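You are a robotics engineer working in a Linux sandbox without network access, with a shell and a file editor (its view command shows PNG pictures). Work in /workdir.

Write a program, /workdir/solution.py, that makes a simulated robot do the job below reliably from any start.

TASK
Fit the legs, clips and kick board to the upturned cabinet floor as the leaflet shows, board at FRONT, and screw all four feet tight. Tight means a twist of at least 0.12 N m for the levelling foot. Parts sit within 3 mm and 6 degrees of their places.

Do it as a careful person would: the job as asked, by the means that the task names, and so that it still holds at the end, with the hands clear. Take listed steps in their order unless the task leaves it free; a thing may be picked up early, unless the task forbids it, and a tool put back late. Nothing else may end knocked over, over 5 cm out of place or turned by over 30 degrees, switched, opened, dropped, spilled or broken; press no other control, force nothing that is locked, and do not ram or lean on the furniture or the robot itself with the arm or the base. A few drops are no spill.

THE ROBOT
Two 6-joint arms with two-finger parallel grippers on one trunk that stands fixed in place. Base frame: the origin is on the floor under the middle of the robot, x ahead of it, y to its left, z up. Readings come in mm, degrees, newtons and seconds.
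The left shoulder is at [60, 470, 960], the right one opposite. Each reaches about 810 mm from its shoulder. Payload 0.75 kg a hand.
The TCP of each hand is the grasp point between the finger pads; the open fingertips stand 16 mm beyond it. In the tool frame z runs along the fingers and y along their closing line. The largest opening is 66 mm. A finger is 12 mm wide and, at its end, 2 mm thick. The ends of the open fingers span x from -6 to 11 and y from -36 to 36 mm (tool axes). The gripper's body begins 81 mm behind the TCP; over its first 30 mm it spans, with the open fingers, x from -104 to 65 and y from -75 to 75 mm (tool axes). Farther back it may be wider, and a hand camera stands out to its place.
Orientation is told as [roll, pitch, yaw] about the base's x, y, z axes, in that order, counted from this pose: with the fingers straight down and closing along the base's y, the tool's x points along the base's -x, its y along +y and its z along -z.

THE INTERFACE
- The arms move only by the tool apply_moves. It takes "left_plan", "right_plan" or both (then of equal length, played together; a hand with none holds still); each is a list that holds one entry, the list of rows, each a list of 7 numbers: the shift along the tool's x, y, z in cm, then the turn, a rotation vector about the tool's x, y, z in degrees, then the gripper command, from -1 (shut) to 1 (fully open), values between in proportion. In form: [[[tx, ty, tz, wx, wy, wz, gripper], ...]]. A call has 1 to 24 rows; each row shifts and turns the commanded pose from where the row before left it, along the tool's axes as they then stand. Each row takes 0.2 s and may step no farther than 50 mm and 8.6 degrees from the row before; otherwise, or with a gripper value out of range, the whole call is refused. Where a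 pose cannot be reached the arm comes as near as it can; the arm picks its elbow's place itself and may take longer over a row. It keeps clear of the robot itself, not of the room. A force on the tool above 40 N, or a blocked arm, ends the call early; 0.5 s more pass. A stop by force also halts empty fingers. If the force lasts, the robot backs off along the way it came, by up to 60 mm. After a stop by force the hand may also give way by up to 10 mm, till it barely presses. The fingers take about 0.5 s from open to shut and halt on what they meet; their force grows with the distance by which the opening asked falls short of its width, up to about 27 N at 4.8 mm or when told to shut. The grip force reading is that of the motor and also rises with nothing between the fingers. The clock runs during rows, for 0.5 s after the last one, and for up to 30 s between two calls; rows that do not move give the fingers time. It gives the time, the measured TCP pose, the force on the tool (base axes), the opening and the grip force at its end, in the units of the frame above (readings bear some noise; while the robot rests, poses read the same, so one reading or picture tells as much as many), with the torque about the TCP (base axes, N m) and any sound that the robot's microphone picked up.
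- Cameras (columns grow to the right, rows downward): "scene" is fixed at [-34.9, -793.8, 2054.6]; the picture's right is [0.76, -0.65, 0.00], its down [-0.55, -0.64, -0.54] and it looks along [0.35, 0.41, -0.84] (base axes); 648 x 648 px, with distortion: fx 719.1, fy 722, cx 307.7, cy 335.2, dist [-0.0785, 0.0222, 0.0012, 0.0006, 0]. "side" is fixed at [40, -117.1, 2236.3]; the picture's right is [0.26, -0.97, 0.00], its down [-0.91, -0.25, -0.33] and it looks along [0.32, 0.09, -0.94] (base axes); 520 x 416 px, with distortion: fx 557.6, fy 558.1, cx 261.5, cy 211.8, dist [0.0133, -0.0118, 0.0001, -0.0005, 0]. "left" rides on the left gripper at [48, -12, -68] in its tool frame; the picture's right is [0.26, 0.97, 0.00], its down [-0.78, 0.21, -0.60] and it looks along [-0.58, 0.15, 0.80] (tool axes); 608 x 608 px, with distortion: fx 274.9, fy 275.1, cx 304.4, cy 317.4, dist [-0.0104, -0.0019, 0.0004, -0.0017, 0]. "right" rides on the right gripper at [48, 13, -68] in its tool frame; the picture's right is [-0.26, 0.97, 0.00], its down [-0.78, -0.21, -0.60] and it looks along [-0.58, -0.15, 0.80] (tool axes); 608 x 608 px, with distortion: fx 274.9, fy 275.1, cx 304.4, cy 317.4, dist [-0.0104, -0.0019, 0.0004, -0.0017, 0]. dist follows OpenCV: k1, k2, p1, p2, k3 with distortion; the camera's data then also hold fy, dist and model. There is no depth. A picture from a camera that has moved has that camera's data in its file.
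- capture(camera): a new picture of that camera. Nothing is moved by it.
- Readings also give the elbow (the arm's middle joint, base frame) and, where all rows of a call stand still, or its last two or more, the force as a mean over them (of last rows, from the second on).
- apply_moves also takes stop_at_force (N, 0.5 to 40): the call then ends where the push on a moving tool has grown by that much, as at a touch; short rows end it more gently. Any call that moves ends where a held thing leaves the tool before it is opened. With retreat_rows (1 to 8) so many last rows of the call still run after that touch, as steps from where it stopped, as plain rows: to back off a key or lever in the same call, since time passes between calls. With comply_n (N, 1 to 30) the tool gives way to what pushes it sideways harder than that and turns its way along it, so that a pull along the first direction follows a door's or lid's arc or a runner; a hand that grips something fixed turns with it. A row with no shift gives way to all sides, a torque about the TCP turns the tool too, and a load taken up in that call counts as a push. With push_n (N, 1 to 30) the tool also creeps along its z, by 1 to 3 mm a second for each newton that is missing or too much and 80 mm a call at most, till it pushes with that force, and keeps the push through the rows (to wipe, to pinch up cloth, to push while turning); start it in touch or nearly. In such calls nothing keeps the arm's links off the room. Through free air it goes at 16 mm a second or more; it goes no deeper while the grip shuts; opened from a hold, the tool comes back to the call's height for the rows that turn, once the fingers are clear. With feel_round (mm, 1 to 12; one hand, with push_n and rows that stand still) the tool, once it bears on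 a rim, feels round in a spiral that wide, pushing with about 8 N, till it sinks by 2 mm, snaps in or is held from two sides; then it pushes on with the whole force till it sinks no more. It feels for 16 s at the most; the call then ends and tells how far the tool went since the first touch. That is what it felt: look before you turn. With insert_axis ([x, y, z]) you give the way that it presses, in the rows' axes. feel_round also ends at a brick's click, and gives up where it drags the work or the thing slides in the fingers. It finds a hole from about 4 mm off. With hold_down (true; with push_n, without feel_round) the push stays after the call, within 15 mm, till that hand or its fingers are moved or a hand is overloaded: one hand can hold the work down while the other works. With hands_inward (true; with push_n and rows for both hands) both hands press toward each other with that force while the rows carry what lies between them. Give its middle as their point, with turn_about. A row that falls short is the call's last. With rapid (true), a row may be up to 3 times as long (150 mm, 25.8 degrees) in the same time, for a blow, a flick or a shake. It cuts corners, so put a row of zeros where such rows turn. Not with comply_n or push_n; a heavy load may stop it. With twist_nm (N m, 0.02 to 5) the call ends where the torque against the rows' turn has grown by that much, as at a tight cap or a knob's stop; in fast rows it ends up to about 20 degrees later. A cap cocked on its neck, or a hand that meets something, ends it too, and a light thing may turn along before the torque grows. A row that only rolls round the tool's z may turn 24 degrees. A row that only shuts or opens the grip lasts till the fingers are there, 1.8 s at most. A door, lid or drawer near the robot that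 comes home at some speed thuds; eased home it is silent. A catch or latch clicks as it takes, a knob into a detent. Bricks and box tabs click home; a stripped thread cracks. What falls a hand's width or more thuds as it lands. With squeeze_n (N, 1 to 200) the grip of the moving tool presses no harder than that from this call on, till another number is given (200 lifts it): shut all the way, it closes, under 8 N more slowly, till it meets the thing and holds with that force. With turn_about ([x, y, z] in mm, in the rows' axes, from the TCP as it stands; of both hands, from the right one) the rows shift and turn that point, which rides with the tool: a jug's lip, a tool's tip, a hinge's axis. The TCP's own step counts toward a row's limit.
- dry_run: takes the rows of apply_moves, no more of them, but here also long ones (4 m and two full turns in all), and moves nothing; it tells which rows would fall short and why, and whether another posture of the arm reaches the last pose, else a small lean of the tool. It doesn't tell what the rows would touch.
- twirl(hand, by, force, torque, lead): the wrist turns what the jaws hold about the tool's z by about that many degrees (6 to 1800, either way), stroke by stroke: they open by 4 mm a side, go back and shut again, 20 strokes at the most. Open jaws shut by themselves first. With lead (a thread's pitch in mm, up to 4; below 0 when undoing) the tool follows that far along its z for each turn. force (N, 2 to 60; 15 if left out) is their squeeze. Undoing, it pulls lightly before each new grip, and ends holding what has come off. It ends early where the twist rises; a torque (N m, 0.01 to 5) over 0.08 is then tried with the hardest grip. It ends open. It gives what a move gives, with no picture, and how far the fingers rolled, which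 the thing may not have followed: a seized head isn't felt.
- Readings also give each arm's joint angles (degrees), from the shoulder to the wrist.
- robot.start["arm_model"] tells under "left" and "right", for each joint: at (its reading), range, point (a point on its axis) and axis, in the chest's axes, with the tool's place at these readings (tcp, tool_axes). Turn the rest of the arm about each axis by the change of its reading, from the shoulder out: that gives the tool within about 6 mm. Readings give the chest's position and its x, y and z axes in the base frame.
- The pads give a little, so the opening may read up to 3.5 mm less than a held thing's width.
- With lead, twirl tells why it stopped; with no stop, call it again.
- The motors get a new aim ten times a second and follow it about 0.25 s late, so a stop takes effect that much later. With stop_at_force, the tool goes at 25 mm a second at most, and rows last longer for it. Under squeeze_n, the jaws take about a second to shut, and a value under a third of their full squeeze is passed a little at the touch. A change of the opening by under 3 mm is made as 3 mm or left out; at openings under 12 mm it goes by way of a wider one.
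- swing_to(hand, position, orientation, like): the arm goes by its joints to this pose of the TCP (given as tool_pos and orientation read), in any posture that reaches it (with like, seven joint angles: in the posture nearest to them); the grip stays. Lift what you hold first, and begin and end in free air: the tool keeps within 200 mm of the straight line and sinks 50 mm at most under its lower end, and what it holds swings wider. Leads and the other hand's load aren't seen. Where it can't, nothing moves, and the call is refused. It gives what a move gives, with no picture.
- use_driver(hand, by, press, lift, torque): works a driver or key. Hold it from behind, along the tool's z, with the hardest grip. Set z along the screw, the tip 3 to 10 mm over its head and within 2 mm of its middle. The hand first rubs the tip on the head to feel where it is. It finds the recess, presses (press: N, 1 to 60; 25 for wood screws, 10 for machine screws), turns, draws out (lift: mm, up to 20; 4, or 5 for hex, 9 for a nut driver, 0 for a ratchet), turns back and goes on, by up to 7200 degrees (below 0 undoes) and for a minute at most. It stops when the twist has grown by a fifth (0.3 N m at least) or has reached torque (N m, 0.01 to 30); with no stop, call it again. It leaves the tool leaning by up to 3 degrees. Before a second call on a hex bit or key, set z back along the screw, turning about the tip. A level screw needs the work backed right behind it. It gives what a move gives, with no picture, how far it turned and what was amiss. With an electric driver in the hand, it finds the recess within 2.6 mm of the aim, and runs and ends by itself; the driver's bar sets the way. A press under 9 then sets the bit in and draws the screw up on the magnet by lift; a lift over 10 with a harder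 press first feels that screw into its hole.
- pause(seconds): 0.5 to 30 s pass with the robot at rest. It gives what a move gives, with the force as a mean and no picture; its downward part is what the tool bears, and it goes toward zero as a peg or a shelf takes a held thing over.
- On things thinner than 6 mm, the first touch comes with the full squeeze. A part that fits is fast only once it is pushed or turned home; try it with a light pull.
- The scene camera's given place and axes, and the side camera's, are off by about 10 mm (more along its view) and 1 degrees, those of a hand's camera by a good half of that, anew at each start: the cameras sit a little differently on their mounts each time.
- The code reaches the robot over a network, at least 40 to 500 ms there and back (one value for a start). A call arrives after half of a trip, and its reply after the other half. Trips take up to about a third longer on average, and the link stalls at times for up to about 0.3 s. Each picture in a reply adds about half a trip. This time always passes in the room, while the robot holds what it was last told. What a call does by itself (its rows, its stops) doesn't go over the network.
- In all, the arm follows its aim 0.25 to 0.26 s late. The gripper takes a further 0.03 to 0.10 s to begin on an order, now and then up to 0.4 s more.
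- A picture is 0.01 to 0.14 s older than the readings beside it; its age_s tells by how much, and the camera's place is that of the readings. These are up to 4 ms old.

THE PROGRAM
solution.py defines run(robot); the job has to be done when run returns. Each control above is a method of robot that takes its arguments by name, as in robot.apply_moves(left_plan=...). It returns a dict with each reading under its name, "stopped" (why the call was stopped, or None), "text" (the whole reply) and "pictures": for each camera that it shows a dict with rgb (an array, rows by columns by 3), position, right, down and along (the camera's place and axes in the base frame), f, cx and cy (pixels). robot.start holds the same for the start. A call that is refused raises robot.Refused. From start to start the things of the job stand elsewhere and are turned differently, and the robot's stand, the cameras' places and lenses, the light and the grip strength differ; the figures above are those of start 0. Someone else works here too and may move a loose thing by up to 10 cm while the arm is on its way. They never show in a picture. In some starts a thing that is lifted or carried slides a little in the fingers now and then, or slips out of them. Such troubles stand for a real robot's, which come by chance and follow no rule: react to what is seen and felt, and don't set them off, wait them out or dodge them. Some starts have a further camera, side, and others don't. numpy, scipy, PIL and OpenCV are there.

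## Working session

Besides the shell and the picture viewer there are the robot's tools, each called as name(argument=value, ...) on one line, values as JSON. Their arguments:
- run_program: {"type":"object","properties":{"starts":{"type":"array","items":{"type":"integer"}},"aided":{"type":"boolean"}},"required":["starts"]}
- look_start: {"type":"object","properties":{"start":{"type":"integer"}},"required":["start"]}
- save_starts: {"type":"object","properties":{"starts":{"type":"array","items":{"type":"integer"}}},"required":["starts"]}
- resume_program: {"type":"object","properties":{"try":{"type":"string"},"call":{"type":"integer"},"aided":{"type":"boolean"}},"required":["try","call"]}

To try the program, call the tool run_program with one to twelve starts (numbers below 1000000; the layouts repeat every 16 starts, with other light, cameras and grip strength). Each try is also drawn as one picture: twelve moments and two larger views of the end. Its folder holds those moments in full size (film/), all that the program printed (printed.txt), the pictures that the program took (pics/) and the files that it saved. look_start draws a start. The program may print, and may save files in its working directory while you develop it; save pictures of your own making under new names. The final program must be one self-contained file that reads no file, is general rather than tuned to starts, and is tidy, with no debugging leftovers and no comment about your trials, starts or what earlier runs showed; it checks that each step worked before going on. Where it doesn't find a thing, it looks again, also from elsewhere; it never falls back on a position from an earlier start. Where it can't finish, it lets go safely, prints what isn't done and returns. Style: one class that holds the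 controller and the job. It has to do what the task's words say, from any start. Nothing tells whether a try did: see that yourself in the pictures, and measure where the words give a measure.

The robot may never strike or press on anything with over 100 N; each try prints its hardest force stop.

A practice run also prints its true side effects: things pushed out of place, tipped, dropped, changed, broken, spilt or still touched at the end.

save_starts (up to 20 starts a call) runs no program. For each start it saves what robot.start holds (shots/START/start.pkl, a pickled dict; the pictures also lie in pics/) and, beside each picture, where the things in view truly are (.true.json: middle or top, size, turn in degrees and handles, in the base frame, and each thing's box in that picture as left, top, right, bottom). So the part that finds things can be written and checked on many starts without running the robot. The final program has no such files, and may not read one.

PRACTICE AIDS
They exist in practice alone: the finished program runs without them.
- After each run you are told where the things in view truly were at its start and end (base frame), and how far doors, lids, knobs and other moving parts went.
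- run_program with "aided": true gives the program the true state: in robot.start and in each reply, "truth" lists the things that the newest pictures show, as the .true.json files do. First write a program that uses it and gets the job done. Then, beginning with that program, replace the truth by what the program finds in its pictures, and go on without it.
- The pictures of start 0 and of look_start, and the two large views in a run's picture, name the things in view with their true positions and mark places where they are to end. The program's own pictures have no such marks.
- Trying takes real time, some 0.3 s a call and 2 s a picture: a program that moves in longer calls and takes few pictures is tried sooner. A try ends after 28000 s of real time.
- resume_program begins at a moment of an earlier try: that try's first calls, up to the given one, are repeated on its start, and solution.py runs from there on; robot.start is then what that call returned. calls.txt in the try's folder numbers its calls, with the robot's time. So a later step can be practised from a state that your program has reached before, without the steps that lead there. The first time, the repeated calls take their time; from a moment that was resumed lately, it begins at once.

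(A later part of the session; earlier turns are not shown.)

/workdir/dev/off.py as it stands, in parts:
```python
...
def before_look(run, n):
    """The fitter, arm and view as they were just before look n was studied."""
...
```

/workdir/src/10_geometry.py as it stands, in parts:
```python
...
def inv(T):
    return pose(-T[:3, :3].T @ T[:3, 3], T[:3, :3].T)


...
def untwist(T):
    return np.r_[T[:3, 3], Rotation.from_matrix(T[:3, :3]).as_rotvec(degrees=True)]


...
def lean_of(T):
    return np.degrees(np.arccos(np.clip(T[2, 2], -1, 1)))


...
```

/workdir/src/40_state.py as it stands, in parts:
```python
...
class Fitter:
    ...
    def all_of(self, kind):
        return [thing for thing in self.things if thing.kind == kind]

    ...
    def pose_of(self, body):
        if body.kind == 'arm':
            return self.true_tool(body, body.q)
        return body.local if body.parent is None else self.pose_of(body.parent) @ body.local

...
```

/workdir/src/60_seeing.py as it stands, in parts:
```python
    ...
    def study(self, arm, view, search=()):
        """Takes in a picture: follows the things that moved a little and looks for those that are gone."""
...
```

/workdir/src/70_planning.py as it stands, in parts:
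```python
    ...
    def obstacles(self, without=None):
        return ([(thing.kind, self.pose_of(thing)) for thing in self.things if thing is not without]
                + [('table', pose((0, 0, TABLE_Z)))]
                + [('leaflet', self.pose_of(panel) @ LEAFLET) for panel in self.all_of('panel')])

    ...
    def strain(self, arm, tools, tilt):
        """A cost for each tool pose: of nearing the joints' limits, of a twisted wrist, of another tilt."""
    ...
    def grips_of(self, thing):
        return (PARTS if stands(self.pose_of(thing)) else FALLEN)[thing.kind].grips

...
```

```bash
cd /workdir && cat src/80_*; cat dev/wrap.py dev/off.py
```

```text
    # ------------------------------------------------------------ finding the parts

    def park(self, arm):
        if not arm.parked:
            self.travel(arm, hand_pose((260, 450 * arm.outward, 1040), 0, 0))
            arm.parked = True

    def use(self, arm):
        for other in self.arms:
            if other is not arm:
                self.park(other)

    def view_from(self, arm, position, heading, tilt):
        self.use(arm)
        self.travel(arm, hand_pose(np.multiply(position, (1, arm.outward, 1)), heading * arm.outward, tilt),
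                    FULL_OPENING)
        return self.capture(arm)

    def lacking(self):
        return [kind for kind, count in COUNTS.items()
                if sum(thing.fitted or not thing.doubt for thing in self.all_of(kind)) < count]

    def survey(self):
        """Finds where each hand's camera truly sits, and what is on the table."""
        for arm in self.arms:
            self.take_over(arm)
        for arm in self.arms:
            self.set_fingers(arm, FULL_OPENING)
            first = self.capture(arm)
            views = [self.view_from(arm, *place) for place in SURVEY]
            arm.mount, share = calibrate_mount(views + [first], arm.told_mount)
            log('mount', arm.side, untwist(inv(arm.told_mount) @ arm.mount), share)
            for view in views:
                self.study(arm, view, self.lacking() or ['clip'])
            self.moved_to(arm, self.read_pose(arm.side))

    def search(self, needed):
        """Looks for lacking parts around where one was last missed, and everywhere for a needed one."""
        def remoteness(arm, place):
            return np.linalg.norm(np.multiply(place[0][:2], (1, arm.outward)) + (30, 0) - self.lost_at) + 60 * arm.parked

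        places = sorted(((arm, place) for arm in self.arms for place in SEARCH), key=lambda pair: remoteness(*pair))
        fresh, self.sought_at = self.lost_at is not self.sought_at, self.lost_at
        for k, (arm, place) in enumerate(places):
            if not set(self.lacking()) & set(COUNTS if fresh and k < 4 else needed):
                return
            log('search', self.lacking())
            self.study(arm, self.view_from(arm, *place), self.lacking())

    # ------------------------------------------------------------ handling the parts

    def approach(self, arm, thing, grip):
        """Looks at the thing from above its grip; False if it isn't as the plan took it to be."""
        part, planned = PARTS[thing.kind], self.pose_of(thing)
        self.use(arm)
        self.travel(arm, raised(planned @ grip, part.hover), part.opening)
        self.look(arm, ('leg', 'foot', 'clip'))
        if not (self.knows(thing) and self.seen(thing) and max(thing.share, thing.trust) > 0.56):
            self.forget(thing)
            self.disproved.append(planned)
            raise Setback(f'a {thing.kind} is not where it was')
        change, tool = untwist(inv(planned) @ self.pose_of(thing)), self.pose_of(thing) @ grip
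        room = self.room(arm, tool[None], part.opening, self.obstacles(thing)).min()
        log('   approach', change, room)
        return np.linalg.norm(change[:3]) < 12 and np.linalg.norm(change[3:]) < 8 and room > 1.5

    def grasp(self, arm, thing, grip):
        """Takes hold of the thing from above its grip."""
        part, seen = PARTS[thing.kind], self.pose_of(thing)
        self.settle(arm, raised(seen @ grip, part.hover), 2.5, 8, 2)
        self.sink(arm, raised(seen @ grip, 5))
        self.look(arm)
        if self.missed(thing) or not self.knows(thing):
            raise Setback(f'a {thing.kind} is not between the fingers')
        if thing.kind == 'leg':
            grip = upright((0, 0, 0), yaw_of(inv(self.pose_of(thing)) @ seen)) @ grip
        self.settle(arm, self.pose_of(thing) @ grip, 1.0, 1.5)
        self.set_fingers(arm, 0, squeeze_n=200)
        log('   width', self.width(arm), self.reading[arm.side + '_grasp_force'])
        if not part.widths[0] < self.width(arm) < part.widths[1]:
            self.forget(thing)
            raise Setback(f'the fingers did not close on a {thing.kind}')
        self.reparent(thing, arm)
        self.loosen(thing, (0.4, 2, 0.4, 1, 1, 1), self.pose_of(arm))
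        ends = [(0, y, grip[2, 3]) for y in ((-40, 40) if thing.kind == 'board' else [0])]
        self.constrain(thing, lambda T: apply(T, ends)[:, 1], [0.4] * len(ends))
        arm.held, thing.fitted = thing, False

    def lift(self, arm):
        self.rise(arm, 12)
        self.look(arm)

    def tool_at(self, arm, place, height):
        """The tool's pose at which the thing in the hand is this high over a place on the panel."""
        return raised(self.pose_of(self.panel) @ place, height) @ inv(arm.held.local)

    def carry(self, arm, place, height):
        self.check_reach(arm, self.tool_at(arm, place, 0))
        self.travel(arm, self.tool_at(arm, place, height))
        self.look(arm)

    def release(self, arm, height=30):
        thing = arm.held
        self.relax(arm)
        self.reparent(thing, self.panel)
        arm.held = None
        self.set_fingers(arm, PARTS[thing.kind].opening)
        self.loosen(thing, (0.7, 0.7, 1, 2, 2, 1.5))
        self.loosen(self.panel, (0.5, 0.5, 0, 0, 0, 0.2))
        self.rise(arm, height)

    def land(self, arm, place, push, slack):
        """Pushes the thing in the hand home and lets go; it may stop short if it sank in the fingers."""
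        for force in (push, 2 * push + 3):
            left = self.press(arm, self.tool_at(arm, place, 0), force)
            if left < 2.5:
                break
        if left > slack:
            raise Setback(f'a {arm.held.kind} does not come down')
        self.loosen(arm.held, (0, 0, max(left, 0), 0, 0, 0))
        self.release(arm)

    def set_down(self, arm, spot):
        """Stands the thing in the hand at a spot that is given on the panel."""
        thing = arm.held
        self.carry(arm, spot, 20)
        self.settle(arm, self.tool_at(arm, spot, 8), 2, 4)
        self.land(arm, spot, 1, 16)
        self.lay(thing, spot)
        if apply(spot, HULLS[thing.kind])[:, 2].min() < PANEL_TOP / 2:
            self.reparent(thing, None)
        self.look(arm)

    def put_aside(self, arm):
        """Stands the thing in the hand at a good spot nearby; if the grip doesn't allow that, lays it down."""
        def remoteness(spot):
            return np.linalg.norm(spot[:3, 3] - here) / 60 + 15 * (not stands(spot))

        here, panel, best = self.pose_of(arm.held)[:3, 3], self.pose_of(self.panel), Record(cost=np.inf)
        seats = [(step.kind, panel @ step.place) for step in self.steps]
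        for spot in sorted(self.spots(arm.held), key=remoteness):
            if remoteness(spot) < best.cost and self.is_free(arm.held, spot, seats):
                place, cost = self.best_like(arm, inv(panel) @ spot)
                if cost + remoteness(spot) < best.cost:
                    best = Record(cost=cost + remoteness(spot), place=place)
        if best.cost == np.inf:
            raise Setback(f'there is no room for a {arm.held.kind}')
        self.set_down(arm, best.place)

    def offset(self, step, thing):
        """The step's place, turned as the thing is where that doesn't show, and the thing's twist from it."""
        T, period = inv(self.pose_of(self.panel)) @ self.pose_of(thing), PARTS[step.kind].period
        place = step.place @ upright((0, 0, 0), period * round(yaw_of(T) / period) * (period < 360))
        return place, untwist(inv(place) @ T)

    def threaded(self, step, thing):
        """Whether the thing is past all that it may catch on, if not quite in the step's place."""
        return np.abs(self.offset(step, thing)[1][:3]).max() < 7 and stands(self.pose_of(thing))

    def choose(self, step):
        """The loose part that is easiest to bring to the step's place, with its first carry."""
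        def rank(thing):
            T = self.pose_of(thing)
            here, there = self.family_costs(thing, T), self.family_costs(thing, goal)
            effort = min((here + there).min(), here.min() + min(there.min(), 100) + 2 * DETOUR)
            return gaps(thing.kind, T, goal[None, :3, 3])[0] > 30, stands(T), effort

        goal = self.pose_of(self.panel) @ step.place
        known = sorted(self.all_of(step.kind), key=lambda thing: (not thing.fitted, thing.doubt, -thing.trust))
        loose = [thing for thing in known[:COUNTS[step.kind]] if not (thing.fitted or thing.doubt)]
        for thing in sorted(loose, key=rank):
            plan = self.plan_route(thing, goal)
            if plan.cost < np.inf:
                return thing, plan
        raise Setback(f'no {step.kind} can be brought to its place')

    def fetch(self, step):
        """Gets a part into a hand that can put it in; gives that arm and the pose to bring it to."""
        for _ in range(8):
            thing, plan = self.choose(step)
            log('plan', step.name, self.pose_of(thing)[:3, 3], plan.arm.side, plan.cost, 'tilt', np.degrees(np.arccos(-plan.grip[2, 2])), 'z', plan.grip[2, 3], None if plan.spot is None else untwist(inv(self.pose_of(self.panel)) @ plan.spot))
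            place = step.place if plan.spot is None else inv(self.pose_of(self.panel)) @ plan.spot
            if self.approach(plan.arm, thing, plan.grip):
                self.grasp(plan.arm, thing, plan.grip)
                if plan.spot is None and self.threaded(step, thing):
                    return plan.arm, self.offset(step, thing)[0]
                self.lift(plan.arm)
                place, cost = self.best_like(plan.arm, place)
                log('   like', cost)
                if cost == np.inf:
                    self.put_aside(plan.arm)
                elif plan.spot is None:
                    return plan.arm, place
                else:
                    self.set_down(plan.arm, place)
        raise Setback(f'no {step.kind} came to hand')

    def lower(self, arm, place, top, ahead):
        """Lowers the thing in the hand past a height at which it may catch, that far toward FRONT
        from its place; gives the place, turned as it went in."""
        part = PARTS[arm.held.kind]
        for x, y, turn in (retry for retry in RETRIES if part.wiggle or not retry[2]):
            aim = pose((1.7 * x - ahead, 1.7 * y, 0)) @ place @ upright((0, 0, 0), part.wiggle * turn)
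            self.shift(arm, self.tool_at(arm, aim, top + 7), 10)
            self.look(arm)
            self.settle(arm, self.tool_at(arm, aim, top + 5), 0.6 + ahead / 4, 2.5, 0.5 if arm.held.kind == 'board' else 1)
            if any(self.press(arm, self.tool_at(arm, aim, top - 8), push) < 4 for push in (1, 6)):
                return place @ upright((0, 0, 0), part.wiggle * turn)
            self.relax(arm)
            self.loosen(self.panel, (0.5, 0.5, 0, 0, 0, 0.2))
            self.loosen(arm.held, (0.3, 0.1, 0.3, 0.3, 1, 0.3), self.pose_of(arm))
            self.loosen(arm.held, (0, 0, 1.5, 0, 0, 0))
        raise Setback(f'a {arm.held.kind} does not go in')

    def in_place(self, step, thing):
        """Whether the thing was last seen in the step's place; if so, it counts as fitted there."""
        if not self.knows(thing) or thing.doubt:
            return False
        if thing.parent is not self.panel:
            self.reparent(thing, self.panel)
        (place, error), (sideways, upward, angle) = self.offset(step, thing), PARTS[step.kind].limits
        log('   offset', step.name, error, thing.share, thing.points)
        turned = np.linalg.norm(error[3:5] if step.kind in ('leg', 'foot') else error[3:])
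        thing.fitted = np.linalg.norm(error[:2]) < sideways + 0.2 * step.failures and error[2] < upward and turned < angle
        if thing.fitted:
            self.constrain(thing, lambda T: untwist(inv(place) @ T), SEATED[step.kind])
        return thing.fitted

    def inspect(self, steps):
        """Takes a fresh look at the parts of these steps around each clip among them, and opens
        again the steps whose parts are out of place."""
        for step in steps:
            step.thing.fitted = False
            self.loosen(step.thing, DISTURBED[step.kind])
        for clip in [step for step in steps if step.kind == 'clip']:
            things = [step.thing for step in steps if step is clip or step.kind != 'clip']
            plan = self.plan_view(apply(self.pose_of(self.panel) @ clip.place, (-EYE, 0, 14)), things)
            log('inspect', plan.arm.side, plan.cost)
            self.use(plan.arm)
            self.travel(plan.arm, plan.tool, FULL_OPENING)
            self.look(plan.arm)
        for step in steps:
            if not self.in_place(step, step.thing):
                step.thing, step.done = None, False

    def eyes_off(self):
        """By how much the eyes of both clips lie off their places."""
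        return np.mean([apply(step.thing.local, (-EYE, 0, 0)) - apply(step.place, (-EYE, 0, 0))
                        for step in self.steps if step.kind == 'clip'], 0) * (1, 1, 0)

    def put_in(self, step):
        arm, place = self.fetch(step)
        thing, part = arm.held, PARTS[step.kind]
        checkpoint(self, 'held ' + step.name)
        if not self.threaded(step, thing):
            aim = pose(self.eyes_off()) @ place if step.kind == 'board' else place
            self.carry(arm, aim, part.catches[0][0] + 20)
            for catch in part.catches:
                aim = self.lower(arm, aim, *catch)
            place = place if step.kind == 'board' else aim
        if self.miss(arm, self.tool_at(arm, place, 0))[1] > 14:
            self.sink(arm, self.tool_at(arm, place, 8))
        self.land(arm, place, part.push, part.slack)
        step.thing = thing
        if step.kind == 'board':
            self.inspect([other for other in self.steps if other.kind in ('clip', 'board')])
        else:
            self.loosen(thing, (0, 0, 4 if step.kind == 'foot' else 1, 0, 0, 0))
            self.look(arm)
            step.thing = thing if self.in_place(step, thing) else None
        if step.thing is None:
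            raise Setback(f'the {step.name} does not sit right')

    def screw(self, step):
        """Turns a foot down in strokes until it is seen to be down and has stopped the hand twice."""
        foot, plan = step.thing, self.plan_strokes(step.thing)
        if plan.cost == np.inf:
            raise Setback(f'no hand can turn the {step.name}')
        arm, axis = plan.arm, step.place[:2, 3]
        log('strokes', arm.side, plan.cost, plan.first, plan.span, 'tilt', np.degrees(np.arccos(-plan.grip[2, 2])))

        def tool(turned, lead=0.0):
            middle = apply(self.pose_of(self.panel), (*axis, foot.local[2, 3] - lead * turned / 360))
            return upright(middle, plan.first - turned) @ plan.grip

        def stroke(start, end, pace, lead=0.0):
            return [self.joints_for(arm, tool(angle, lead))
                    for angle in np.linspace(start, end, int(abs(end - start) / pace) + 2)[1:]]

        self.use(arm)
        self.travel(arm, raised(tool(0), 30), FULL_OPENING)
        self.look(arm)
        self.settle(arm, raised(tool(0), 30), 2.5, 8, 2)
        self.sink(arm, raised(tool(0), 3))
        self.look(arm)
        turned, idle, stops = 0, 0, 0
        while turned < 2200 and foot.doubt < 2:
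            last = stops or foot.local[2, 3] < FOOT_END + 0.8 + PITCH * plan.span / 360
            self.settle(arm, tool(0), 1.5, 1.8, 3)
            self.set_fingers(arm, 0, 5, squeeze_n=TIGHTENING if last else RUNNING)
            log('   width', self.width(arm), self.reading[arm.side + '_grasp_force'])
            if abs(self.width(arm) - 50) > 5:
                break
            path = stroke(0, min(plan.span, 44) if stops else plan.span, 4 if last else 7, PITCH)
            stopped = 'torque grew' in self.follow(arm, path, push=1.5 if last else 2.5, twist_nm=TIGHT)
            angle = -wrapped(yaw_of(self.pose_of(arm) @ inv(tool(0))))
            log('   stroke', angle, np.array(self.miss(arm, tool(angle))), self.width(arm), self.reading[arm.side + '_force'], self.reading[arm.side + '_ft_torque'])
            foot.local = raised(foot.local, -np.clip(foot.local[2, 3] - FOOT_END, 0, PITCH * angle / 360))
            self.follow(arm, stroke(angle, 0, 8)[:-1] + self.dip(arm, tool(0), tool(0)), FULL_OPENING)
            self.trim(arm, tool(0))
            self.loosen(foot, (0.1, 0.1, 0.6, 0.7, 0.7, 0), self.pose_of(self.panel) @ pose((*axis, SOCKET_TOP)))
            self.constrain(foot, lambda T: (*(T[:2, 3] - axis), *T[2, :2]), (2, 2, 0.04, 0.04))
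            self.loosen(self.panel, (0.4, 0.4, 0, 0, 0, 0.3))
            self.look(arm)
            down = foot.local[2, 3] < FOOT_END + 1.2
            turned, idle, stops = turned + max(angle, 50), (idle + angle) * down, (stops + stopped) * down
            log('   foot', turned, foot.local[:3, 3], lean_of(foot.local), foot.share, stops, idle)
            if down and (stops > 1 or idle > 540) and np.linalg.norm(foot.local[:2, 3] - axis) < 4:
                self.rise(arm, 30)
                return
        raise Setback(f'the {step.name} does not come tight')

    # ------------------------------------------------------------ the job

    def free(self, arm):
        """Empties a hand after a setback and lifts it clear; a part that is nearly in its place stays there."""
        if arm.held and any(self.threaded(step, arm.held) for step in self.steps if step.kind == arm.held.kind):
            self.release(arm)
        elif arm.held:
            self.put_aside(arm)
        elif not arm.parked:
            self.set_fingers(arm, max(arm.opening, min(self.width(arm) + 20, FULL_OPENING)))
            self.rise(arm, max(0, TABLE_Z + 150 - self.pose_of(arm)[2, 3]))

    def let_down(self, arm):
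        """Lowers what is still in the hand until it bears on something, and lets go."""
        if arm.held:
            lowest = apply(self.pose_of(arm.held), HULLS[arm.held.kind])[:, 2].min()
            with suppress(Setback):
                self.sink(arm, raised(self.pose_of(arm), TABLE_Z - lowest))
            self.release(arm)

    def clear_board(self):
        """Takes the board out of its place, where it would be in the way of the parts below it."""
        step = next(step for step in self.steps if step.kind == 'board')
        for board in self.all_of('board'):
            if np.linalg.norm(self.offset(step, board)[1][:2]) < 20:
                step.thing, step.done, board.fitted = None, False, False
                plan = self.plan_route(board, self.pose_of(board))
                if plan.cost == np.inf or not self.approach(plan.arm, board, plan.grip):
                    raise Setback('the board cannot be taken out')
                self.grasp(plan.arm, board, plan.grip)
                self.lift(plan.arm)
                self.put_aside(plan.arm)
                self.inspect([other for other in self.steps if other.kind == 'clip' and other.thing])

    def do(self, step):
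        for arm in self.arms if step.failures else ():
            self.free(arm)
        self.search(('panel', step.kind) if step.failures else ['panel'])
        if not self.all_of('panel'):
            raise Setback('the panel is not found')
        if step.kind == 'clip':
            self.clear_board()
        if step.thing is None:
            self.put_in(step)
            checkpoint(self, step.name)
        if step.kind == 'foot':
            self.screw(step)
            checkpoint(self, 'tight ' + step.name)
        step.done = True
        if all(other.done for other in self.steps):
            self.inspect([other for other in self.steps if other.kind in DISTURBED])

    def assemble(self):
        if not self.things:
            self.survey()
            self.search(COUNTS)
            checkpoint(self, 'surveyed')
        while not all(step.done for step in self.steps):
            step = next(step for step in self.steps if not step.done)
            try:
                self.do(step)
            except Setback as setback:
                step.failures += 1
                log('SETBACK', setback)
                if step.failures > 5:
                    raise

    def work(self):
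        """Does the job; however that ends, the hands are left empty and clear."""
        try:
            self.assemble()
        except (Setback, self.robot.Refused) as reason:
            print(f'Gave up: {reason}.')
            for arm in self.arms:
                for action in (self.free, self.let_down):
                    with suppress(Setback, self.robot.Refused):
                        action(arm)
        for arm in self.arms:
            with suppress(Setback, self.robot.Refused):
                self.park(arm)
        undone = [step.name for step in self.steps if not step.done]
        print(f'Not done: {", ".join(undone)}.' if undone else 'All parts are in place and all feet are tight.')


def run(robot):
    Fitter(robot).work()

# ---- development: logging, checkpoints, drawings
import gzip
LOG = open('debug.txt', 'w'); R = None
def log(*a):
    print(f'[{R.n}]' if R else '', *[round(float(x), 2) if isinstance(x, (float, np.floating)) else x for x in a], file=LOG, flush=True)
exec(open('/workdir/dev/draw.py').read())
def state_of(f): return {k: v for k, v in f.__dict__.items() if k != 'robot'}
_study = Fitter.study; _capture = Fitter.capture
def capture(self, arm):
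    v = _capture(self, arm); v.n = R.n; return v
def study(self, arm, view, search=()):
    os.makedirs('st', exist_ok=True)
    with gzip.open(f'st/{view.n:04d}.pkl.gz', 'wb', 1) as o: pickle.dump((state_of(self), arm.side, view.read, view.opening, list(search)), o)
    t0 = time.process_time(); _study(self, arm, view, search)
    log('  look', view.n, arm.side, f'{time.process_time() - t0:.1f}s', ' '.join(f'{t.kind[:2]}{i}{"H" if t is arm.held else ""}:{t.share:.2f}/{t.points}{"?" * t.doubt}' for i, t in enumerate(self.things) if t.points or t.doubt))
    if arm.held: log('       in hand', untwist(arm.held.local))
    cv2.imwrite(f'st/fit_{view.n:04d}_0.jpg', drawn(self, arm, view, 1.5, str(view.n))[:800], [1, 88])
Fitter.study = study; Fitter.capture = capture
def checkpoint(f, name):
    name = name.replace(' ', '_')
    pickle.dump((R.n, state_of(f)), open(f'cp_{R.n:04d}_{name}.pkl', 'wb')); log('CHECKPOINT', name, 'call', R.n, 'time', f.reading['time'])
    R.save()
def begin(robot):
    global R
    R = Recorder(robot)
    if robot.start['time'] > 0.5:
        f = Fitter.__new__(Fitter); R.n, d = pickle.load(open(open('/workdir/resume.txt').read().strip(), 'rb')); f.__dict__.update(d); f.robot = R
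        log('resumed', f.reading['time'], robot.start['time'])
    else:
        f = Fitter(R)
    return f
def run(robot):
    f = begin(robot)
    try:
        f.work()
    except Exception:
        log(traceback.format_exc()); print(traceback.format_exc()[-600:])
    finally:
        R.save()
        print('calls', R.n, 'time', f.reading['time'], 'undone', [s.name for s in f.steps if not s.done], 'failures', sum(s.failures for s in f.steps))
"""Offline helpers: load the program and a recorded run."""
import glob, pickle, sys, time, os
import numpy as np, cv2
sys.path.insert(0, '/workdir')
from mont import mont, gam, plot
for f in sorted(glob.glob('/workdir/src/*.py')): pass
exec(compile(''.join(open(f).read() for f in sorted(glob.glob('/workdir/src/*.py'))), 'src', 'exec'))
exec(open('/workdir/dev/draw.py').read())
np.set_printoptions(precision=2, suppress=True, linewidth=200)

def load(run):
    L = pickle.load(open(run + '/log.pkl', 'rb'))
    files = {c: sorted(glob.glob(run + f'/pics/*_{c}.png'), key=lambda f: int(os.path.basename(f).split('_')[0])) for c in ('left', 'right')}
    for n, e in enumerate(L):
        for c, p in e.get('reply', {}).get('pictures', {}).items():
            if c in ('left', 'right'):
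                p['file'] = files[c].pop(0); p['rgb'] = cv2.imread(p['file'])[..., ::-1].copy()
    return L

class Fake:
    class Refused(Exception): pass
    def __init__(s, L): s.L = L; s.start = L[0]['reply']; s.n = 0
    def __getattr__(s, name):
        def call(**k):
            s.n += 1; e = s.L[s.n]; assert e['name'] == name, (s.n, name, e['name'])
            if 'refused' in e: raise s.Refused(e['refused'])
            return e['reply']
        return call

def views_of(f, L):
    out = {a.side: [] for a in f.arms}
    for n, e in enumerate(L):
        if e['name'] == 'capture':
            arm = f.arms[e['args']['camera'] == 'right']; f.robot.n = n - 1
            v = f.capture(arm); v.n = n; out[arm.side].append(v)
        elif 'reply' in e: f.reading = e['reply']
    return out

def start_truth(n):
    import json
    T = {}
    for p in glob.glob(f'/workdir/shots/{n % 16}/pics/*.true.json'):
        for t in json.load(open(p))['things']: T[(t['name'], tuple(t['centre']))] = t
    tt = true_things(T.values()); tt.sort(key=lambda t: ['panel', 'board', 'rest', 'leg', 'foot', 'clip'].index(t[0]))
    return tt

import gzip
def log(*a): print(*[round(float(x), 2) if isinstance(x, (float, np.floating)) else x for x in a]) if VERBOSE else None
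VERBOSE = False
def looks(run): return sorted(int(os.path.basename(p)[:4]) for p in glob.glob(run + '/st/*.pkl.gz'))
_cache = {}
def before_look(run, n):
    """The fitter, arm and view as they were just before look n was studied."""
    if run not in _cache:
        L = pickle.load(open(run + '/log.pkl', 'rb')); first = 0
        m = [l for l in open(run + '/debug.txt') if 'resumed' in l]
        if m: first = int(m[0][1:m[0].index(']')])
        files = {c: sorted(glob.glob(run + f'/pics/*_{c}.png'), key=lambda f: int(os.path.basename(f).split('_')[0])) for c in ('left', 'right')}
        pics = {}
        for k in range(len(L) - 1, 0, -1):
            for c, p in L[k].get('reply', {}).get('pictures', {}).items():
                if c in files: p['file'] = files[c].pop(); pics[k + first] = (p, L[k]['reply'].get('truth'))
        _cache[run] = pics
    p, truth = _cache[run][n]; p = dict(p, rgb=cv2.imread(p['file'])[..., ::-1].copy())
    d, side, read, opening, search = pickle.load(gzip.open(f'{run}/st/{n:04d}.pkl.gz'))
    f = Fitter.__new__(Fitter); f.disproved = []; f.__dict__.update(d); view = read_picture(p); view.read, view.opening, view.n, view.truth, view.search = read, opening, n, truth, search
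    return f, f.arms[side == 'right'], view
```

```bash
cd /workdir && cat > dev/w50.py <<'E'
exec(open('/workdir/dev/off.py').read())
f, arm, view = before_look('runs/020_start50', 709)
f.robot = None
f.study(arm, view, view.search)
for t in f.things:
    if t.kind == 'foot': print(t.kind, t.fitted, t.doubt, untwist(inv(f.pose_of(f.panel)) @ f.pose_of(t)), lean_of(f.pose_of(t)))
foot = [t for t in f.all_of('foot') if not t.fitted][0]
T = f.pose_of(foot); print(T)
own = f.grips_of(foot)
for a in f.arms:
    tools = T @ own.poses
    usable = (tools[..., 2, 2] < -0.4) & (np.abs(tools[..., 2, 1]) < 0.45)
    s = np.full(usable.shape, np.inf); s[usable] = f.strain(a, tools[usable], 20)
    print(a.side, usable.sum(), (s < 20).sum())
    for i, j in np.argwhere(s < 20):
        obs = f.obstacles(foot)
        room = f.room(a, tools[i, j][None], 66, obs)[:, 0]
        around = f.room(a, tools[i, j][None], 66, [('foot', T)])[0, 0]
        print('  turn', 10 * i, 'hold', j, 'z', round(own.poses[i, j][2, 3]), 'strain %.1f' % s[i, j], 'room %.1f' % room.min(), obs[np.argmin(room)][0], 'around %.1f' % around, 'tool tilt %.0f' % np.degrees(np.arccos(-tools[i, j][2, 2])), 'level %.2f' % tools[i,j][2,1])
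E
python3 dev/w50.py
```

```text
foot True 0 [-58.5  104.46  83.04  -0.56  -0.1   -0.02] 0.5879648003313587
foot True 0 [  87.88 -105.44   82.08   -0.13    0.04   -0.07] 0.1466853720438276
foot True 0 [ 87.93 104.91  81.67   0.4    0.7  -10.22] 0.7714584752482221
foot False 0 [  -3.56 -172.88   41.49   -7.8   169.98   51.03] 146.55163602316014
[[  -1.     -0.03    0.06  518.78]
 [   0.01    0.84    0.55 -172.39]
 [  -0.06    0.55   -0.83  791.54]
 [   0.      0.      0.      1.  ]]
left 154 0
right 154 96
  turn 50 hold 40 z 0 strain 10.1 room 14.6 table around 14.3 tool tilt 33 level 0.40
  turn 50 hold 41 z 2 strain 13.8 room -9.5 leg around 13.6 tool tilt 50 level 0.40
  turn 50 hold 42 z 1 strain 12.5 room -14.2 leg around 14.0 tool tilt 42 level 0.40
  turn 50 hold 43 z 0 strain 11.9 room -10.5 leg around 14.3 tool tilt 38 level 0.40
  turn 50 hold 44 z 0 strain 11.5 room -10.1 leg around 14.3 tool tilt 34 level 0.40
  turn 50 hold 45 z -1 strain 11.1 room -5.2 leg around 14.3 tool tilt 31 level 0.40
  turn 50 hold 46 z 0 strain 10.1 room 14.6 table around 14.3 tool tilt 33 level 0.40
  turn 60 hold 40 z 0 strain 8.3 room 16.9 table around 14.3 tool tilt 33 level 0.33
  turn 60 hold 41 z 2 strain 11.6 room -8.8 leg around 13.6 tool tilt 46 level 0.33
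  turn 60 hold 42 z 1 strain 10.4 room -11.6 leg around 14.0 tool tilt 37 level 0.33
  turn 60 hold 43 z 0 strain 9.9 room -8.4 leg around 14.3 tool tilt 33 level 0.33
  turn 60 hold 44 z 0 strain 9.6 room -8.9 leg around 14.3 tool tilt 29 level 0.33
  turn 60 hold 45 z -1 strain 9.3 room -6.0 leg around 14.3 tool tilt 26 level 0.33
  turn 60 hold 46 z 0 strain 8.3 room 16.9 table around 14.3 tool tilt 33 level 0.33
  turn 70 hold 40 z 0 strain 6.8 room 19.6 table around 14.3 tool tilt 33 level 0.25
  turn 70 hold 41 z 2 strain 10.2 room -9.2 leg around 13.6 tool tilt 42 level 0.25
  turn 70 hold 42 z 1 strain 8.8 room -9.4 leg around 14.0 tool tilt 33 level 0.25
  turn 70 hold 43 z 0 strain 8.4 room -7.6 leg around 14.3 tool tilt 28 level 0.25
  turn 70 hold 44 z 0 strain 8.1 room -9.4 leg around 14.3 tool tilt 24 level 0.25
  turn 70 hold 45 z -1 strain 7.9 room -5.7 leg around 14.3 tool tilt 20 level 0.25
  turn 70 hold 46 z 0 strain 6.8 room 19.6 table around 14.3 tool tilt 33 level 0.25
  turn 80 hold 40 z 0 strain 5.9 room 22.8 table around 14.3 tool tilt 33 level 0.16
  turn 80 hold 41 z 2 strain 13.9 room -7.3 leg around 13.6 tool tilt 39 level 0.16
  turn 80 hold 42 z 1 strain 8.2 room -7.1 leg around 14.0 tool tilt 29 level 0.16
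  turn 80 hold 43 z 0 strain 7.6 room -6.7 leg around 14.3 tool tilt 24 level 0.16
  turn 80 hold 44 z 0 strain 7.3 room -8.9 leg around 14.3 tool tilt 20 level 0.16
  turn 80 hold 45 z -1 strain 7.1 room -5.0 leg around 14.3 tool tilt 16 level 0.16
  turn 80 hold 46 z 0 strain 5.9 room 22.8 table around 14.3 tool tilt 33 level 0.16
  turn 90 hold 40 z 0 strain 5.7 room 25.2 panel around 14.3 tool tilt 33 level 0.06
  turn 90 hold 42 z 1 strain 12.9 room -8.3 leg around 14.0 tool tilt 27 level 0.06
  turn 90 hold 43 z 0 strain 8.6 room -2.8 leg around 14.3 tool tilt 22 level 0.06
  turn 90 hold 44 z 0 strain 7.6 room 1.0 foot around 14.3 tool tilt 17 level 0.06
  turn 90 hold 45 z -1 strain 7.2 room 1.2 foot around 14.3 tool tilt 12 level 0.06
  turn 90 hold 46 z 0 strain 5.7 room 25.2 panel around 14.3 tool tilt 33 level 0.06
  turn 100 hold 40 z 0 strain 6.4 room 24.4 panel around 14.3 tool tilt 33 level -0.03
  turn 100 hold 44 z 0 strain 11.1 room -1.2 leg around 14.3 tool tilt 17 level -0.03
  turn 100 hold 45 z -1 strain 8.6 room 3.4 leg around 14.3 tool tilt 12 level -0.03
  turn 100 hold 46 z 0 strain 6.4 room 24.4 panel around 14.3 tool tilt 33 level -0.03
  turn 110 hold 40 z 0 strain 7.9 room 24.0 table around 14.3 tool tilt 33 level -0.13
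  turn 110 hold 45 z -1 strain 14.9 room 2.6 leg around 14.3 tool tilt 14 level -0.13
  turn 110 hold 46 z 0 strain 7.9 room 24.0 table around 14.3 tool tilt 33 level -0.13
  turn 120 hold 40 z 0 strain 10.0 room 20.7 table around 14.3 tool tilt 33 level -0.22
  turn 120 hold 46 z 0 strain 10.0 room 20.7 table around 14.3 tool tilt 33 level -0.22
  turn 130 hold 40 z 0 strain 12.7 room 17.8 table around 14.3 tool tilt 33 level -0.30
  turn 130 hold 46 z 0 strain 12.7 room 17.8 table around 14.3 tool tilt 33 level -0.30
  turn 140 hold 40 z 0 strain 15.6 room 15.4 table around 14.3 tool tilt 33 level -0.38
  turn 140 hold 46 z 0 strain 15.6 room 15.4 table around 14.3 tool tilt 33 level -0.38
  turn 230 hold 35 z 10 strain 11.8 room -12.3 leg around 13.3 tool tilt 50 level -0.40
  turn 230 hold 36 z 8 strain 10.9 room -6.1 board around 13.7 tool tilt 42 level -0.40
  turn 230 hold 37 z 8 strain 10.6 room -4.4 board around 14.0 tool tilt 38 level -0.40
  turn 230 hold 38 z 7 strain 10.4 room -6.0 board around 14.3 tool tilt 34 level -0.40
  turn 230 hold 39 z 6 strain 10.3 room -6.8 board around 14.3 tool tilt 31 level -0.40
  turn 230 hold 40 z 0 strain 11.8 room 14.8 table around 14.3 tool tilt 33 level -0.40
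  turn 230 hold 46 z 0 strain 11.8 room 14.8 table around 14.3 tool tilt 33 level -0.40
  turn 240 hold 35 z 10 strain 8.5 room -12.7 leg around 13.3 tool tilt 46 level -0.33
  turn 240 hold 36 z 8 strain 7.6 room -3.6 board around 13.7 tool tilt 37 level -0.33
  turn 240 hold 37 z 8 strain 7.4 room -5.2 board around 14.0 tool tilt 33 level -0.33
  turn 240 hold 38 z 7 strain 7.2 room -6.6 board around 14.3 tool tilt 29 level -0.33
  turn 240 hold 39 z 6 strain 7.2 room -7.3 board around 14.3 tool tilt 26 level -0.33
  turn 240 hold 40 z 0 strain 8.7 room 17.1 table around 14.3 tool tilt 33 level -0.33
  turn 240 hold 46 z 0 strain 8.7 room 17.1 table around 14.3 tool tilt 33 level -0.33
  turn 250 hold 35 z 10 strain 6.1 room -11.9 leg around 13.3 tool tilt 42 level -0.25
  turn 250 hold 36 z 8 strain 4.9 room -6.8 board around 13.7 tool tilt 33 level -0.25
  turn 250 hold 37 z 8 strain 4.7 room -6.4 board around 14.0 tool tilt 28 level -0.25
  turn 250 hold 38 z 7 strain 4.6 room -1.9 board around 14.3 tool tilt 24 level -0.25
  turn 250 hold 39 z 6 strain 4.6 room 0.4 board around 14.3 tool tilt 20 level -0.25
  turn 250 hold 40 z 0 strain 6.0 room 19.9 table around 14.3 tool tilt 33 level -0.25
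  turn 250 hold 46 z 0 strain 6.0 room 19.9 table around 14.3 tool tilt 33 level -0.25
  turn 260 hold 35 z 10 strain 12.6 room -9.8 leg around 13.3 tool tilt 39 level -0.16
  turn 260 hold 36 z 8 strain 3.4 room -2.9 leg around 13.7 tool tilt 29 level -0.16
  turn 260 hold 37 z 8 strain 2.9 room -3.7 leg around 14.0 tool tilt 24 level -0.16
  turn 260 hold 38 z 7 strain 2.7 room 2.0 leg around 14.3 tool tilt 20 level -0.16
  turn 260 hold 39 z 6 strain 2.7 room 4.2 board around 14.3 tool tilt 16 level -0.16
  turn 260 hold 40 z 0 strain 3.9 room 23.1 table around 14.3 tool tilt 33 level -0.16
  turn 260 hold 46 z 0 strain 3.9 room 23.1 table around 14.3 tool tilt 33 level -0.16
  turn 270 hold 36 z 8 strain 11.4 room -6.5 leg around 13.7 tool tilt 27 level -0.06
  turn 270 hold 37 z 8 strain 3.4 room -9.3 leg around 14.0 tool tilt 22 level -0.06
  turn 270 hold 38 z 7 strain 2.1 room -3.6 leg around 14.3 tool tilt 17 level -0.06
  turn 270 hold 39 z 6 strain 1.9 room -1.0 foot around 14.3 tool tilt 12 level -0.06
  turn 270 hold 40 z 0 strain 2.4 room 25.1 panel around 14.3 tool tilt 33 level -0.06
  turn 270 hold 46 z 0 strain 2.4 room 25.1 panel around 14.3 tool tilt 33 level -0.06
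  turn 280 hold 38 z 7 strain 7.1 room -4.4 foot around 14.3 tool tilt 17 level 0.03
  turn 280 hold 39 z 6 strain 2.7 room 0.9 foot around 14.3 tool tilt 12 level 0.03
  turn 280 hold 40 z 0 strain 1.9 room 24.4 panel around 14.3 tool tilt 33 level 0.03
  turn 280 hold 46 z 0 strain 1.9 room 24.4 panel around 14.3 tool tilt 33 level 0.03
  turn 290 hold 39 z 6 strain 16.7 room -0.9 leg around 14.3 tool tilt 14 level 0.13
  turn 290 hold 40 z 0 strain 2.2 room 24.3 table around 14.3 tool tilt 33 level 0.13
  turn 290 hold 46 z 0 strain 2.2 room 24.3 table around 14.3 tool tilt 33 level 0.13
  turn 300 hold 40 z 0 strain 3.3 room 21.0 table around 14.3 tool tilt 33 level 0.22
  turn 300 hold 46 z 0 strain 3.3 room 21.0 table around 14.3 tool tilt 33 level 0.22
  turn 310 hold 40 z 0 strain 5.1 room 18.0 table around 14.3 tool tilt 33 level 0.30
  turn 310 hold 46 z 0 strain 5.1 room 18.0 table around 14.3 tool tilt 33 level 0.30
  turn 320 hold 40 z 0 strain 7.2 room 15.6 table around 14.3 tool tilt 33 level 0.38
  turn 320 hold 46 z 0 strain 7.2 room 15.6 table around 14.3 tool tilt 33 level 0.38
  turn 330 hold 40 z 0 strain 9.5 room 13.6 table around 14.3 tool tilt 33 level 0.44
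  turn 330 hold 46 z 0 strain 9.5 room 13.6 table around 14.3 tool tilt 33 level 0.44
```

```bash
cd /workdir && cat offs.sh; for r in runs/020_start*; do echo == $r; grep -E "offset|SETBACK" $r/debug.txt | grep -E "clip|board|SETBACK" | cut -c1-150; done
```

```text
#!/bin/bash
for d in "$@"; do echo "== $d"; grep -E "offset" $d/debug.txt | sed 's/   offset//' | cut -c1-100; done
== runs/020_start42
[164]    offset front right clip [-0.1  -0.2   0.3  -1.77  0.08  2.68] 0.87 92
[197]    offset front left clip [ 0.5  -0.46  0.47 -0.6  -0.28 -7.47] 0.87 112
[197] SETBACK the front left clip does not sit right
[215]    offset front left clip [ 0.03  0.49  0.72  0.1  -1.19  2.13] 0.82 114
[248]    offset front right clip [-0.75 -0.28  0.07 -0.08 -0.07  2.05] 0.96 73
[248]    offset front left clip [-0.34  0.42  0.17 -0.32  0.36  3.19] 0.94 69
[248]    offset front board [-1.14 -1.51  0.62 -0.03  0.04 -0.06] 0.93 177
[248] SETBACK the front board does not sit right
[272]    offset front right clip [-0.93 -0.34  0.11  0.19 -0.08  0.87] 0.96 77
[272]    offset front left clip [-0.5   0.51  0.14 -0.15  0.61  2.6 ] 0.93 69
[272]    offset front board [-1.1  -0.53  0.56 -0.07  0.08 -0.22] 0.97 164
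[720]    offset front right clip [ 0.18 -0.31  0.01  0.2   0.38 -0.04] 0.99 69
[720]    offset front left clip [-0.35  0.03  0.04 -0.05  0.59  0.57] 0.93 61
[720]    offset front board [ 0.79 -0.45  0.25 -0.03 -0.05  0.33] 0.97 162
== runs/020_start43
[200]    offset front right clip [ 0.15 -0.67  0.38 -0.24 -0.6  -0.46] 0.81 105
[234]    offset front left clip [ 0.41  0.03  0.74 -1.32 -0.52 -0.41] 0.82 109
[273]    offset front right clip [-0.52 -0.59  0.04 -0.23 -0.12  0.94] 0.95 66
[273]    offset front left clip [-0.11 -0.09  0.11 -0.35  0.02  0.72] 0.92 65
[273]    offset front board [-1.01 -1.8   0.51 -0.02  0.    0.04] 0.82 156
[273] SETBACK the front board does not sit right
[293]    offset front right clip [-0.69 -0.49  0.05 -0.22 -0.18  0.72] 0.95 42
[293]    offset front left clip [-0.41  0.03  0.08 -0.23  0.03  0.54] 0.97 67
[293]    offset front board [-0.81  0.11  0.06 -0.06 -0.01 -0.08] 0.79 243
[706]    offset front right clip [-0.38 -0.55 -0.04 -0.19 -0.09  0.03] 1.0 65
[706]    offset front left clip [ 0.27 -0.13  0.08 -0.09  0.32 -0.36] 0.95 58
[706]    offset front board [-0.24  0.09 -0.13  0.04 -0.09 -0.39] 0.73 152
== runs/020_start44
[177]    offset front right clip [-0.11 -0.21  2.11 -1.26 -2.5  -0.75] 0.8 88
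[208]    offset front left clip [-0.   -0.11  0.92 -0.34 -0.68  0.42] 0.8 101
[242]    offset front right clip [-0.68 -0.5   0.21 -0.15 -0.63 -0.29] 0.99 75
[242]    offset front left clip [-0.37  0.1   0.06 -0.62  0.41  0.55] 0.92 73
[242]    offset front board [-1.36 -0.96  0.31 -0.01  0.31  0.  ] 0.92 159
[407] SETBACK a foot is not where it was
[525] SETBACK a foot is not where it was
[721]    offset front right clip [-0.05 -0.27  0.12  0.07 -0.25  2.99] 1.0 73
[721]    offset front left clip [-0.53  0.51  0.07 -0.16  0.15  2.11] 0.9 69
[721]    offset front board [ 0.79 -1.27  0.1  -0.05  0.08  0.35] 0.96 143
== runs/020_start45
[175]    offset front right clip [ 0.21 -0.73  0.69 -0.28  0.07  0.33] 0.97 97
[202]    offset front left clip [-0.28 -0.25  0.88 -0.54 -1.21  0.13] 0.88 113
[239]    offset front right clip [-0.26 -0.79  0.08 -0.11  0.16  0.62] 1.0 67
[239]    offset front left clip [-0.5   0.16  0.08 -0.28  0.12  1.58] 0.96 73
[239]    offset front board [-1.21 -0.82  0.39  0.08  0.36  0.16] 0.92 156
[669]    offset front right clip [-0.35 -0.84 -0.08  0.07  0.06  1.99] 0.99 71
[669]    offset front left clip [-0.58  0.02  0.19 -0.06  0.13  2.19] 0.96 73
[669]    offset front board [-1.05 -1.27  0.08  0.11  0.23  0.23] 0.92 155
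== runs/020_start46
[227]    offset front right clip [ 0.55 -0.32  0.84  0.83 -0.75  0.3 ] 0.82 112
[264]    offset front left clip [ 0.25  0.41  0.7  -0.26 -0.56  0.28] 0.84 100
[317]    offset front right clip [ 0.65 -0.45  0.02  0.18 -0.21 -1.25] 0.95 0
[317]    offset front left clip [ 0.21 -0.    0.22 -0.02  0.34 -1.91] 0.97 69
[317]    offset front board [ 1.42  0.16  0.69 -0.05  0.04  0.63] 0.79 116
[862]    offset front right clip [ 0.41 -0.45  0.31  0.26 -0.46 -0.85] 0.95 0
[862]    offset front left clip [ 0.51  0.04  0.15  0.08  0.04 -2.64] 0.92 64
[862]    offset front board [ 1.98  0.07  0.08 -0.02 -0.07  0.16] 0.75 114
[880]    offset front right clip [ 0.5  -0.37  0.06  0.11 -0.17 -0.37] 0.96 0
[880]    offset front left clip [ 0.53  0.03  0.08  0.08  0.11 -2.32] 0.91 68
[880]    offset front board [ 2.09 -0.54  0.42 -0.04 -0.12  0.37] 0.82 115
[880] SETBACK the front board does not sit right
[901]    offset front right clip [ 0.44 -0.35  0.03  0.12 -0.09 -0.19] 0.85 0
[901]    offset front left clip [ 0.44  0.    0.04  0.12  0.05 -2.29] 0.94 66
[901]    offset front board [ 1.86 -0.96  0.43 -0.05 -0.07  0.06] 0.79 114
[901] SETBACK the front board does not sit right
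[924]    offset front right clip [ 0.48 -0.41  0.05  0.13 -0.14 -0.19] 0.95 0
[924]    offset front left clip [ 0.61 -0.13  0.02  0.13  0.03 -1.84] 0.92 65
[924]    offset front board [ 2.37 -0.76  0.69 -0.11 -0.12  0.08] 0.8 114
[924] SETBACK the front board does not sit right
[945]    offset front right clip [ 0.44 -0.35  0.02  0.2  -0.1  -0.03] 0.95 0
[945]    offset front left clip [ 0.44 -0.09  0.08  0.08  0.21 -1.45] 0.94 70
[945]    offset front board [ 0.79 -1.6   0.51 -0.16 -0.1   0.23] 0.77 113
[951]    offset front right clip [ 0.41 -0.36  0.02  0.15 -0.13 -0.3 ] 0.95 0
[951]    offset front left clip [ 0.37 -0.08  0.08 -0.01  0.22 -1.38] 0.94 70
[951]    offset front board [ 0.73 -1.62  0.06  0.01 -0.01  0.23] 0.76 115
== runs/020_start47
[143] SETBACK a leg does not go in
[280]    offset front right clip [ 0.47 -0.27  1.07  0.81 -0.77 -0.41] 0.85 111
[313]    offset front left clip [ 0.41 -0.18  0.49 -0.81 -0.84  0.29] 0.84 102
[370]    offset front right clip [ 0.69 -0.36  0.12  0.07 -0.09  1.15] 0.96 50
[370]    offset front left clip [ 0.82 -0.06 -0.05  0.2   0.    1.17] 0.97 64
[370]    offset front board [ 2.86 -1.52  0.15  0.13 -0.33  0.08] 0.82 250
[370] SETBACK the front board does not sit right
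[391]    offset front right clip [-0.49 -0.25  0.07  0.36 -0.08  0.88] 0.98 57
[391]    offset front left clip [ 0.75 -0.05  0.05  0.09 -0.16  1.85] 0.99 70
[391]    offset front board [-0.19 -0.12  0.56  0.12  0.02 -0.52] 0.88 238
[798]    offset front right clip [ 0.36 -0.34  0.14  0.7   0.24 -0.87] 1.0 65
[798]    offset front left clip [ 0.46  0.01  0.17 -0.05  0.47  0.79] 0.88 59
[798]    offset front board [1.7  0.07 0.27 0.16 0.16 0.2 ] 0.91 254
== runs/020_start48
[193]    offset front right clip [-0.05 -0.18  0.8   0.16 -0.59 -0.72] 0.83 105
[223]    offset front left clip [ 0.57  0.03  0.47 -0.5  -1.17 -0.38] 0.81 116
[276]    offset front right clip [-0.01 -0.13  0.13 -0.04 -0.08 -0.29] 0.97 73
[276]    offset front left clip [ 0.5   0.    0.19 -0.46  0.42 -0.51] 0.97 68
[276]    offset front board [ 1.84 -0.52  0.46 -0.11  0.03 -0.21] 0.98 168
[276] SETBACK the front board does not sit right
[299]    offset front right clip [ 0.22 -0.2   0.09 -0.02  0.05  1.23] 1.0 68
[299]    offset front left clip [ 0.8   0.16  0.21 -0.25  0.52 -0.32] 0.97 66
[299]    offset front board [ 2.13 -0.88  0.54 -0.09  0.03 -0.09] 0.96 170
[299] SETBACK the front board does not sit right
[323]    offset front right clip [ 0.27 -0.13  0.13 -0.12  0.19  1.18] 1.0 71
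[323]    offset front left clip [ 0.33  0.18  0.19 -0.15  0.53  0.28] 0.96 69
[323]    offset front board [ 0.07 -0.76  0.67 -0.05  0.08  0.18] 0.96 171
[759]    offset front right clip [ 0.42 -0.4   0.04 -0.2   0.21  2.41] 0.99 74
[759]    offset front left clip [ 0.23  0.02  0.13 -0.14  0.39  1.29] 0.94 63
[759]    offset front board [ 1.07 -1.15  0.16 -0.08 -0.01 -0.18] 0.98 162
== runs/020_start49
[68] SETBACK the fingers did not close on a leg
[83] SETBACK the fingers did not close on a leg
[88] SETBACK no leg can be brought to its place
[90] SETBACK no leg can be brought to its place
[92] SETBACK no leg can be brought to its place
[94] SETBACK no leg can be brought to its place
== runs/020_start50
[175]    offset front right clip [-0.02  0.54  0.4  -0.41  0.25  1.74] 0.93 88
[205]    offset front left clip [ 0.37  0.1   1.07 -0.69 -0.82 -0.21] 0.82 104
[244]    offset front right clip [ 0.19  0.5  -0.    0.17 -0.47  5.57] 1.0 64
[244]    offset front left clip [ 0.62 -0.02  0.18 -0.16  0.08  0.09] 0.95 61
[244]    offset front board [ 1.03 -0.41  0.37 -0.02 -0.45 -0.23] 0.95 160
[268]    offset front left clip [ 0.35 -0.37 -0.02  0.15 -0.39  0.73] 0.88 112
[283]    offset front right clip [ 0.04  0.09  0.83  0.65 -1.   -1.31] 0.84 119
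[316]    offset front right clip [-0.53 -0.28  0.06  0.2  -0.21  2.52] 0.99 68
[316]    offset front left clip [-0.34  0.12  0.15  0.08  0.2   3.13] 0.91 68
[316]    offset front board [-0.04 -2.41  0.43  0.02 -0.14  0.07] 0.99 157
[316] SETBACK the front board does not sit right
[335]    offset front right clip [-0.54 -0.41  0.04  0.29  0.    2.52] 0.99 68
[335]    offset front left clip [-0.39  0.22  0.15  0.1   0.2   3.25] 0.94 70
[335]    offset front board [-0.49 -0.77  0.58  0.18  0.32  0.06] 0.97 158
[705] SETBACK a foot slipped out of the fingers
[709] SETBACK no foot can be brought to its place
[711] SETBACK no foot can be brought to its place
[713] SETBACK no foot can be brought to its place
[715] SETBACK no foot can be brought to its place
[717] SETBACK no foot can be brought to its place
== runs/020_start51
[190]    offset front right clip [-0.36  0.2   0.46 -0.1   0.41 -0.25] 0.88 100
[224]    offset front left clip [-0.85  0.14  1.45  0.06 -0.63  0.2 ] 0.77 111
[262]    offset front right clip [-0.42 -0.    0.04  0.36  0.23 -0.97] 0.97 66
[262]    offset front left clip [-0.56  0.13  0.29 -0.27 -0.14 -0.44] 0.92 71
[262]    offset front board [-1.57  1.14  0.5   0.14  0.69 -0.07] 0.97 144
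[262] SETBACK the front board does not sit right
[284]    offset front right clip [-0.63 -0.26  0.05  0.39  0.17 -1.08] 0.98 65
[284]    offset front left clip [-0.54  0.09  0.18 -0.01  0.01 -0.18] 0.87 70
[284]    offset front board [0.17 0.03 0.43 0.1  0.16 0.12] 0.99 149
[771]    offset front right clip [ 0.38 -0.27 -0.08  0.6   0.11 -0.81] 1.0 64
[771]    offset front left clip [-0.42  0.02  0.16  0.16 -0.04  0.71] 0.9 68
[771]    offset front board [ 1.34 -0.27  0.08  0.07  0.05  0.36] 0.96 158
== runs/020_start52
[211]    offset front right clip [ 0.07  0.14  1.02  1.17 -1.26 -0.41] 0.89 106
[247]    offset front left clip [-0.8   0.65  1.49  0.1  -0.36 -0.26] 0.86 114
[283]    offset front right clip [-0.34 -0.07  0.06  0.34  0.07  0.72] 0.99 71
[283]    offset front left clip [-0.25  0.55  0.19 -0.19  0.37  1.23] 0.97 68
[283]    offset front board [-0.13 -0.87  0.65  0.03  0.23 -0.01] 0.91 165
[584] SETBACK a foot is not where it was
[791]    offset front right clip [ 0.06 -0.4  -0.16  0.29 -0.19  2.16] 0.98 54
[791]    offset front left clip [ 0.18 -0.17  0.16 -0.04  0.44  1.92] 0.94 52
[791]    offset front board [ 1.27 -1.41  0.28  0.05  0.31 -0.2 ] 0.99 141
[810]    offset front right clip [-0.27 -0.12 -0.18  0.29 -0.3  -0.31] 1.0 49
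[810]    offset front left clip [ 0.04  0.01  0.18  0.19  0.26 -0.09] 0.93 57
[810]    offset front board [ 0.29  1.01  0.38  0.13  0.31 -0.09] 0.93 133
[816]    offset front right clip [-0.34 -0.11 -0.07  0.32 -0.36 -0.38] 1.0 57
[816]    offset front left clip [ 0.15  0.09  0.11  0.12  0.29 -0.04] 0.96 54
[816]    offset front board [ 0.51  0.6   0.2   0.01  0.19 -0.08] 0.97 145
== runs/020_start53
[168]    offset front right clip [ 0.7  -0.06  0.04 -0.43 -0.3   0.02] 0.92 91
[199]    offset front left clip [ 0.1  -0.28  0.62  0.32  0.41 -0.2 ] 0.87 113
[234]    offset front right clip [-0.29 -0.19  0.11 -0.16 -0.1  -0.99] 0.99 70
[234]    offset front left clip [ 0.11 -0.21  0.08 -0.09  0.46 -0.74] 0.95 64
[234]    offset front board [-0.85  0.32  0.36 -0.04  0.14 -0.13] 0.91 159
[665]    offset front right clip [ 0.14 -0.31 -0.03 -0.01  0.24 -1.24] 0.99 73
[665]    offset front left clip [-0.22 -0.35  0.11 -0.24  0.31 -0.66] 0.97 65
[665]    offset front board [-0.36  0.29  0.11  0.04  0.15  0.06] 0.96 170
```

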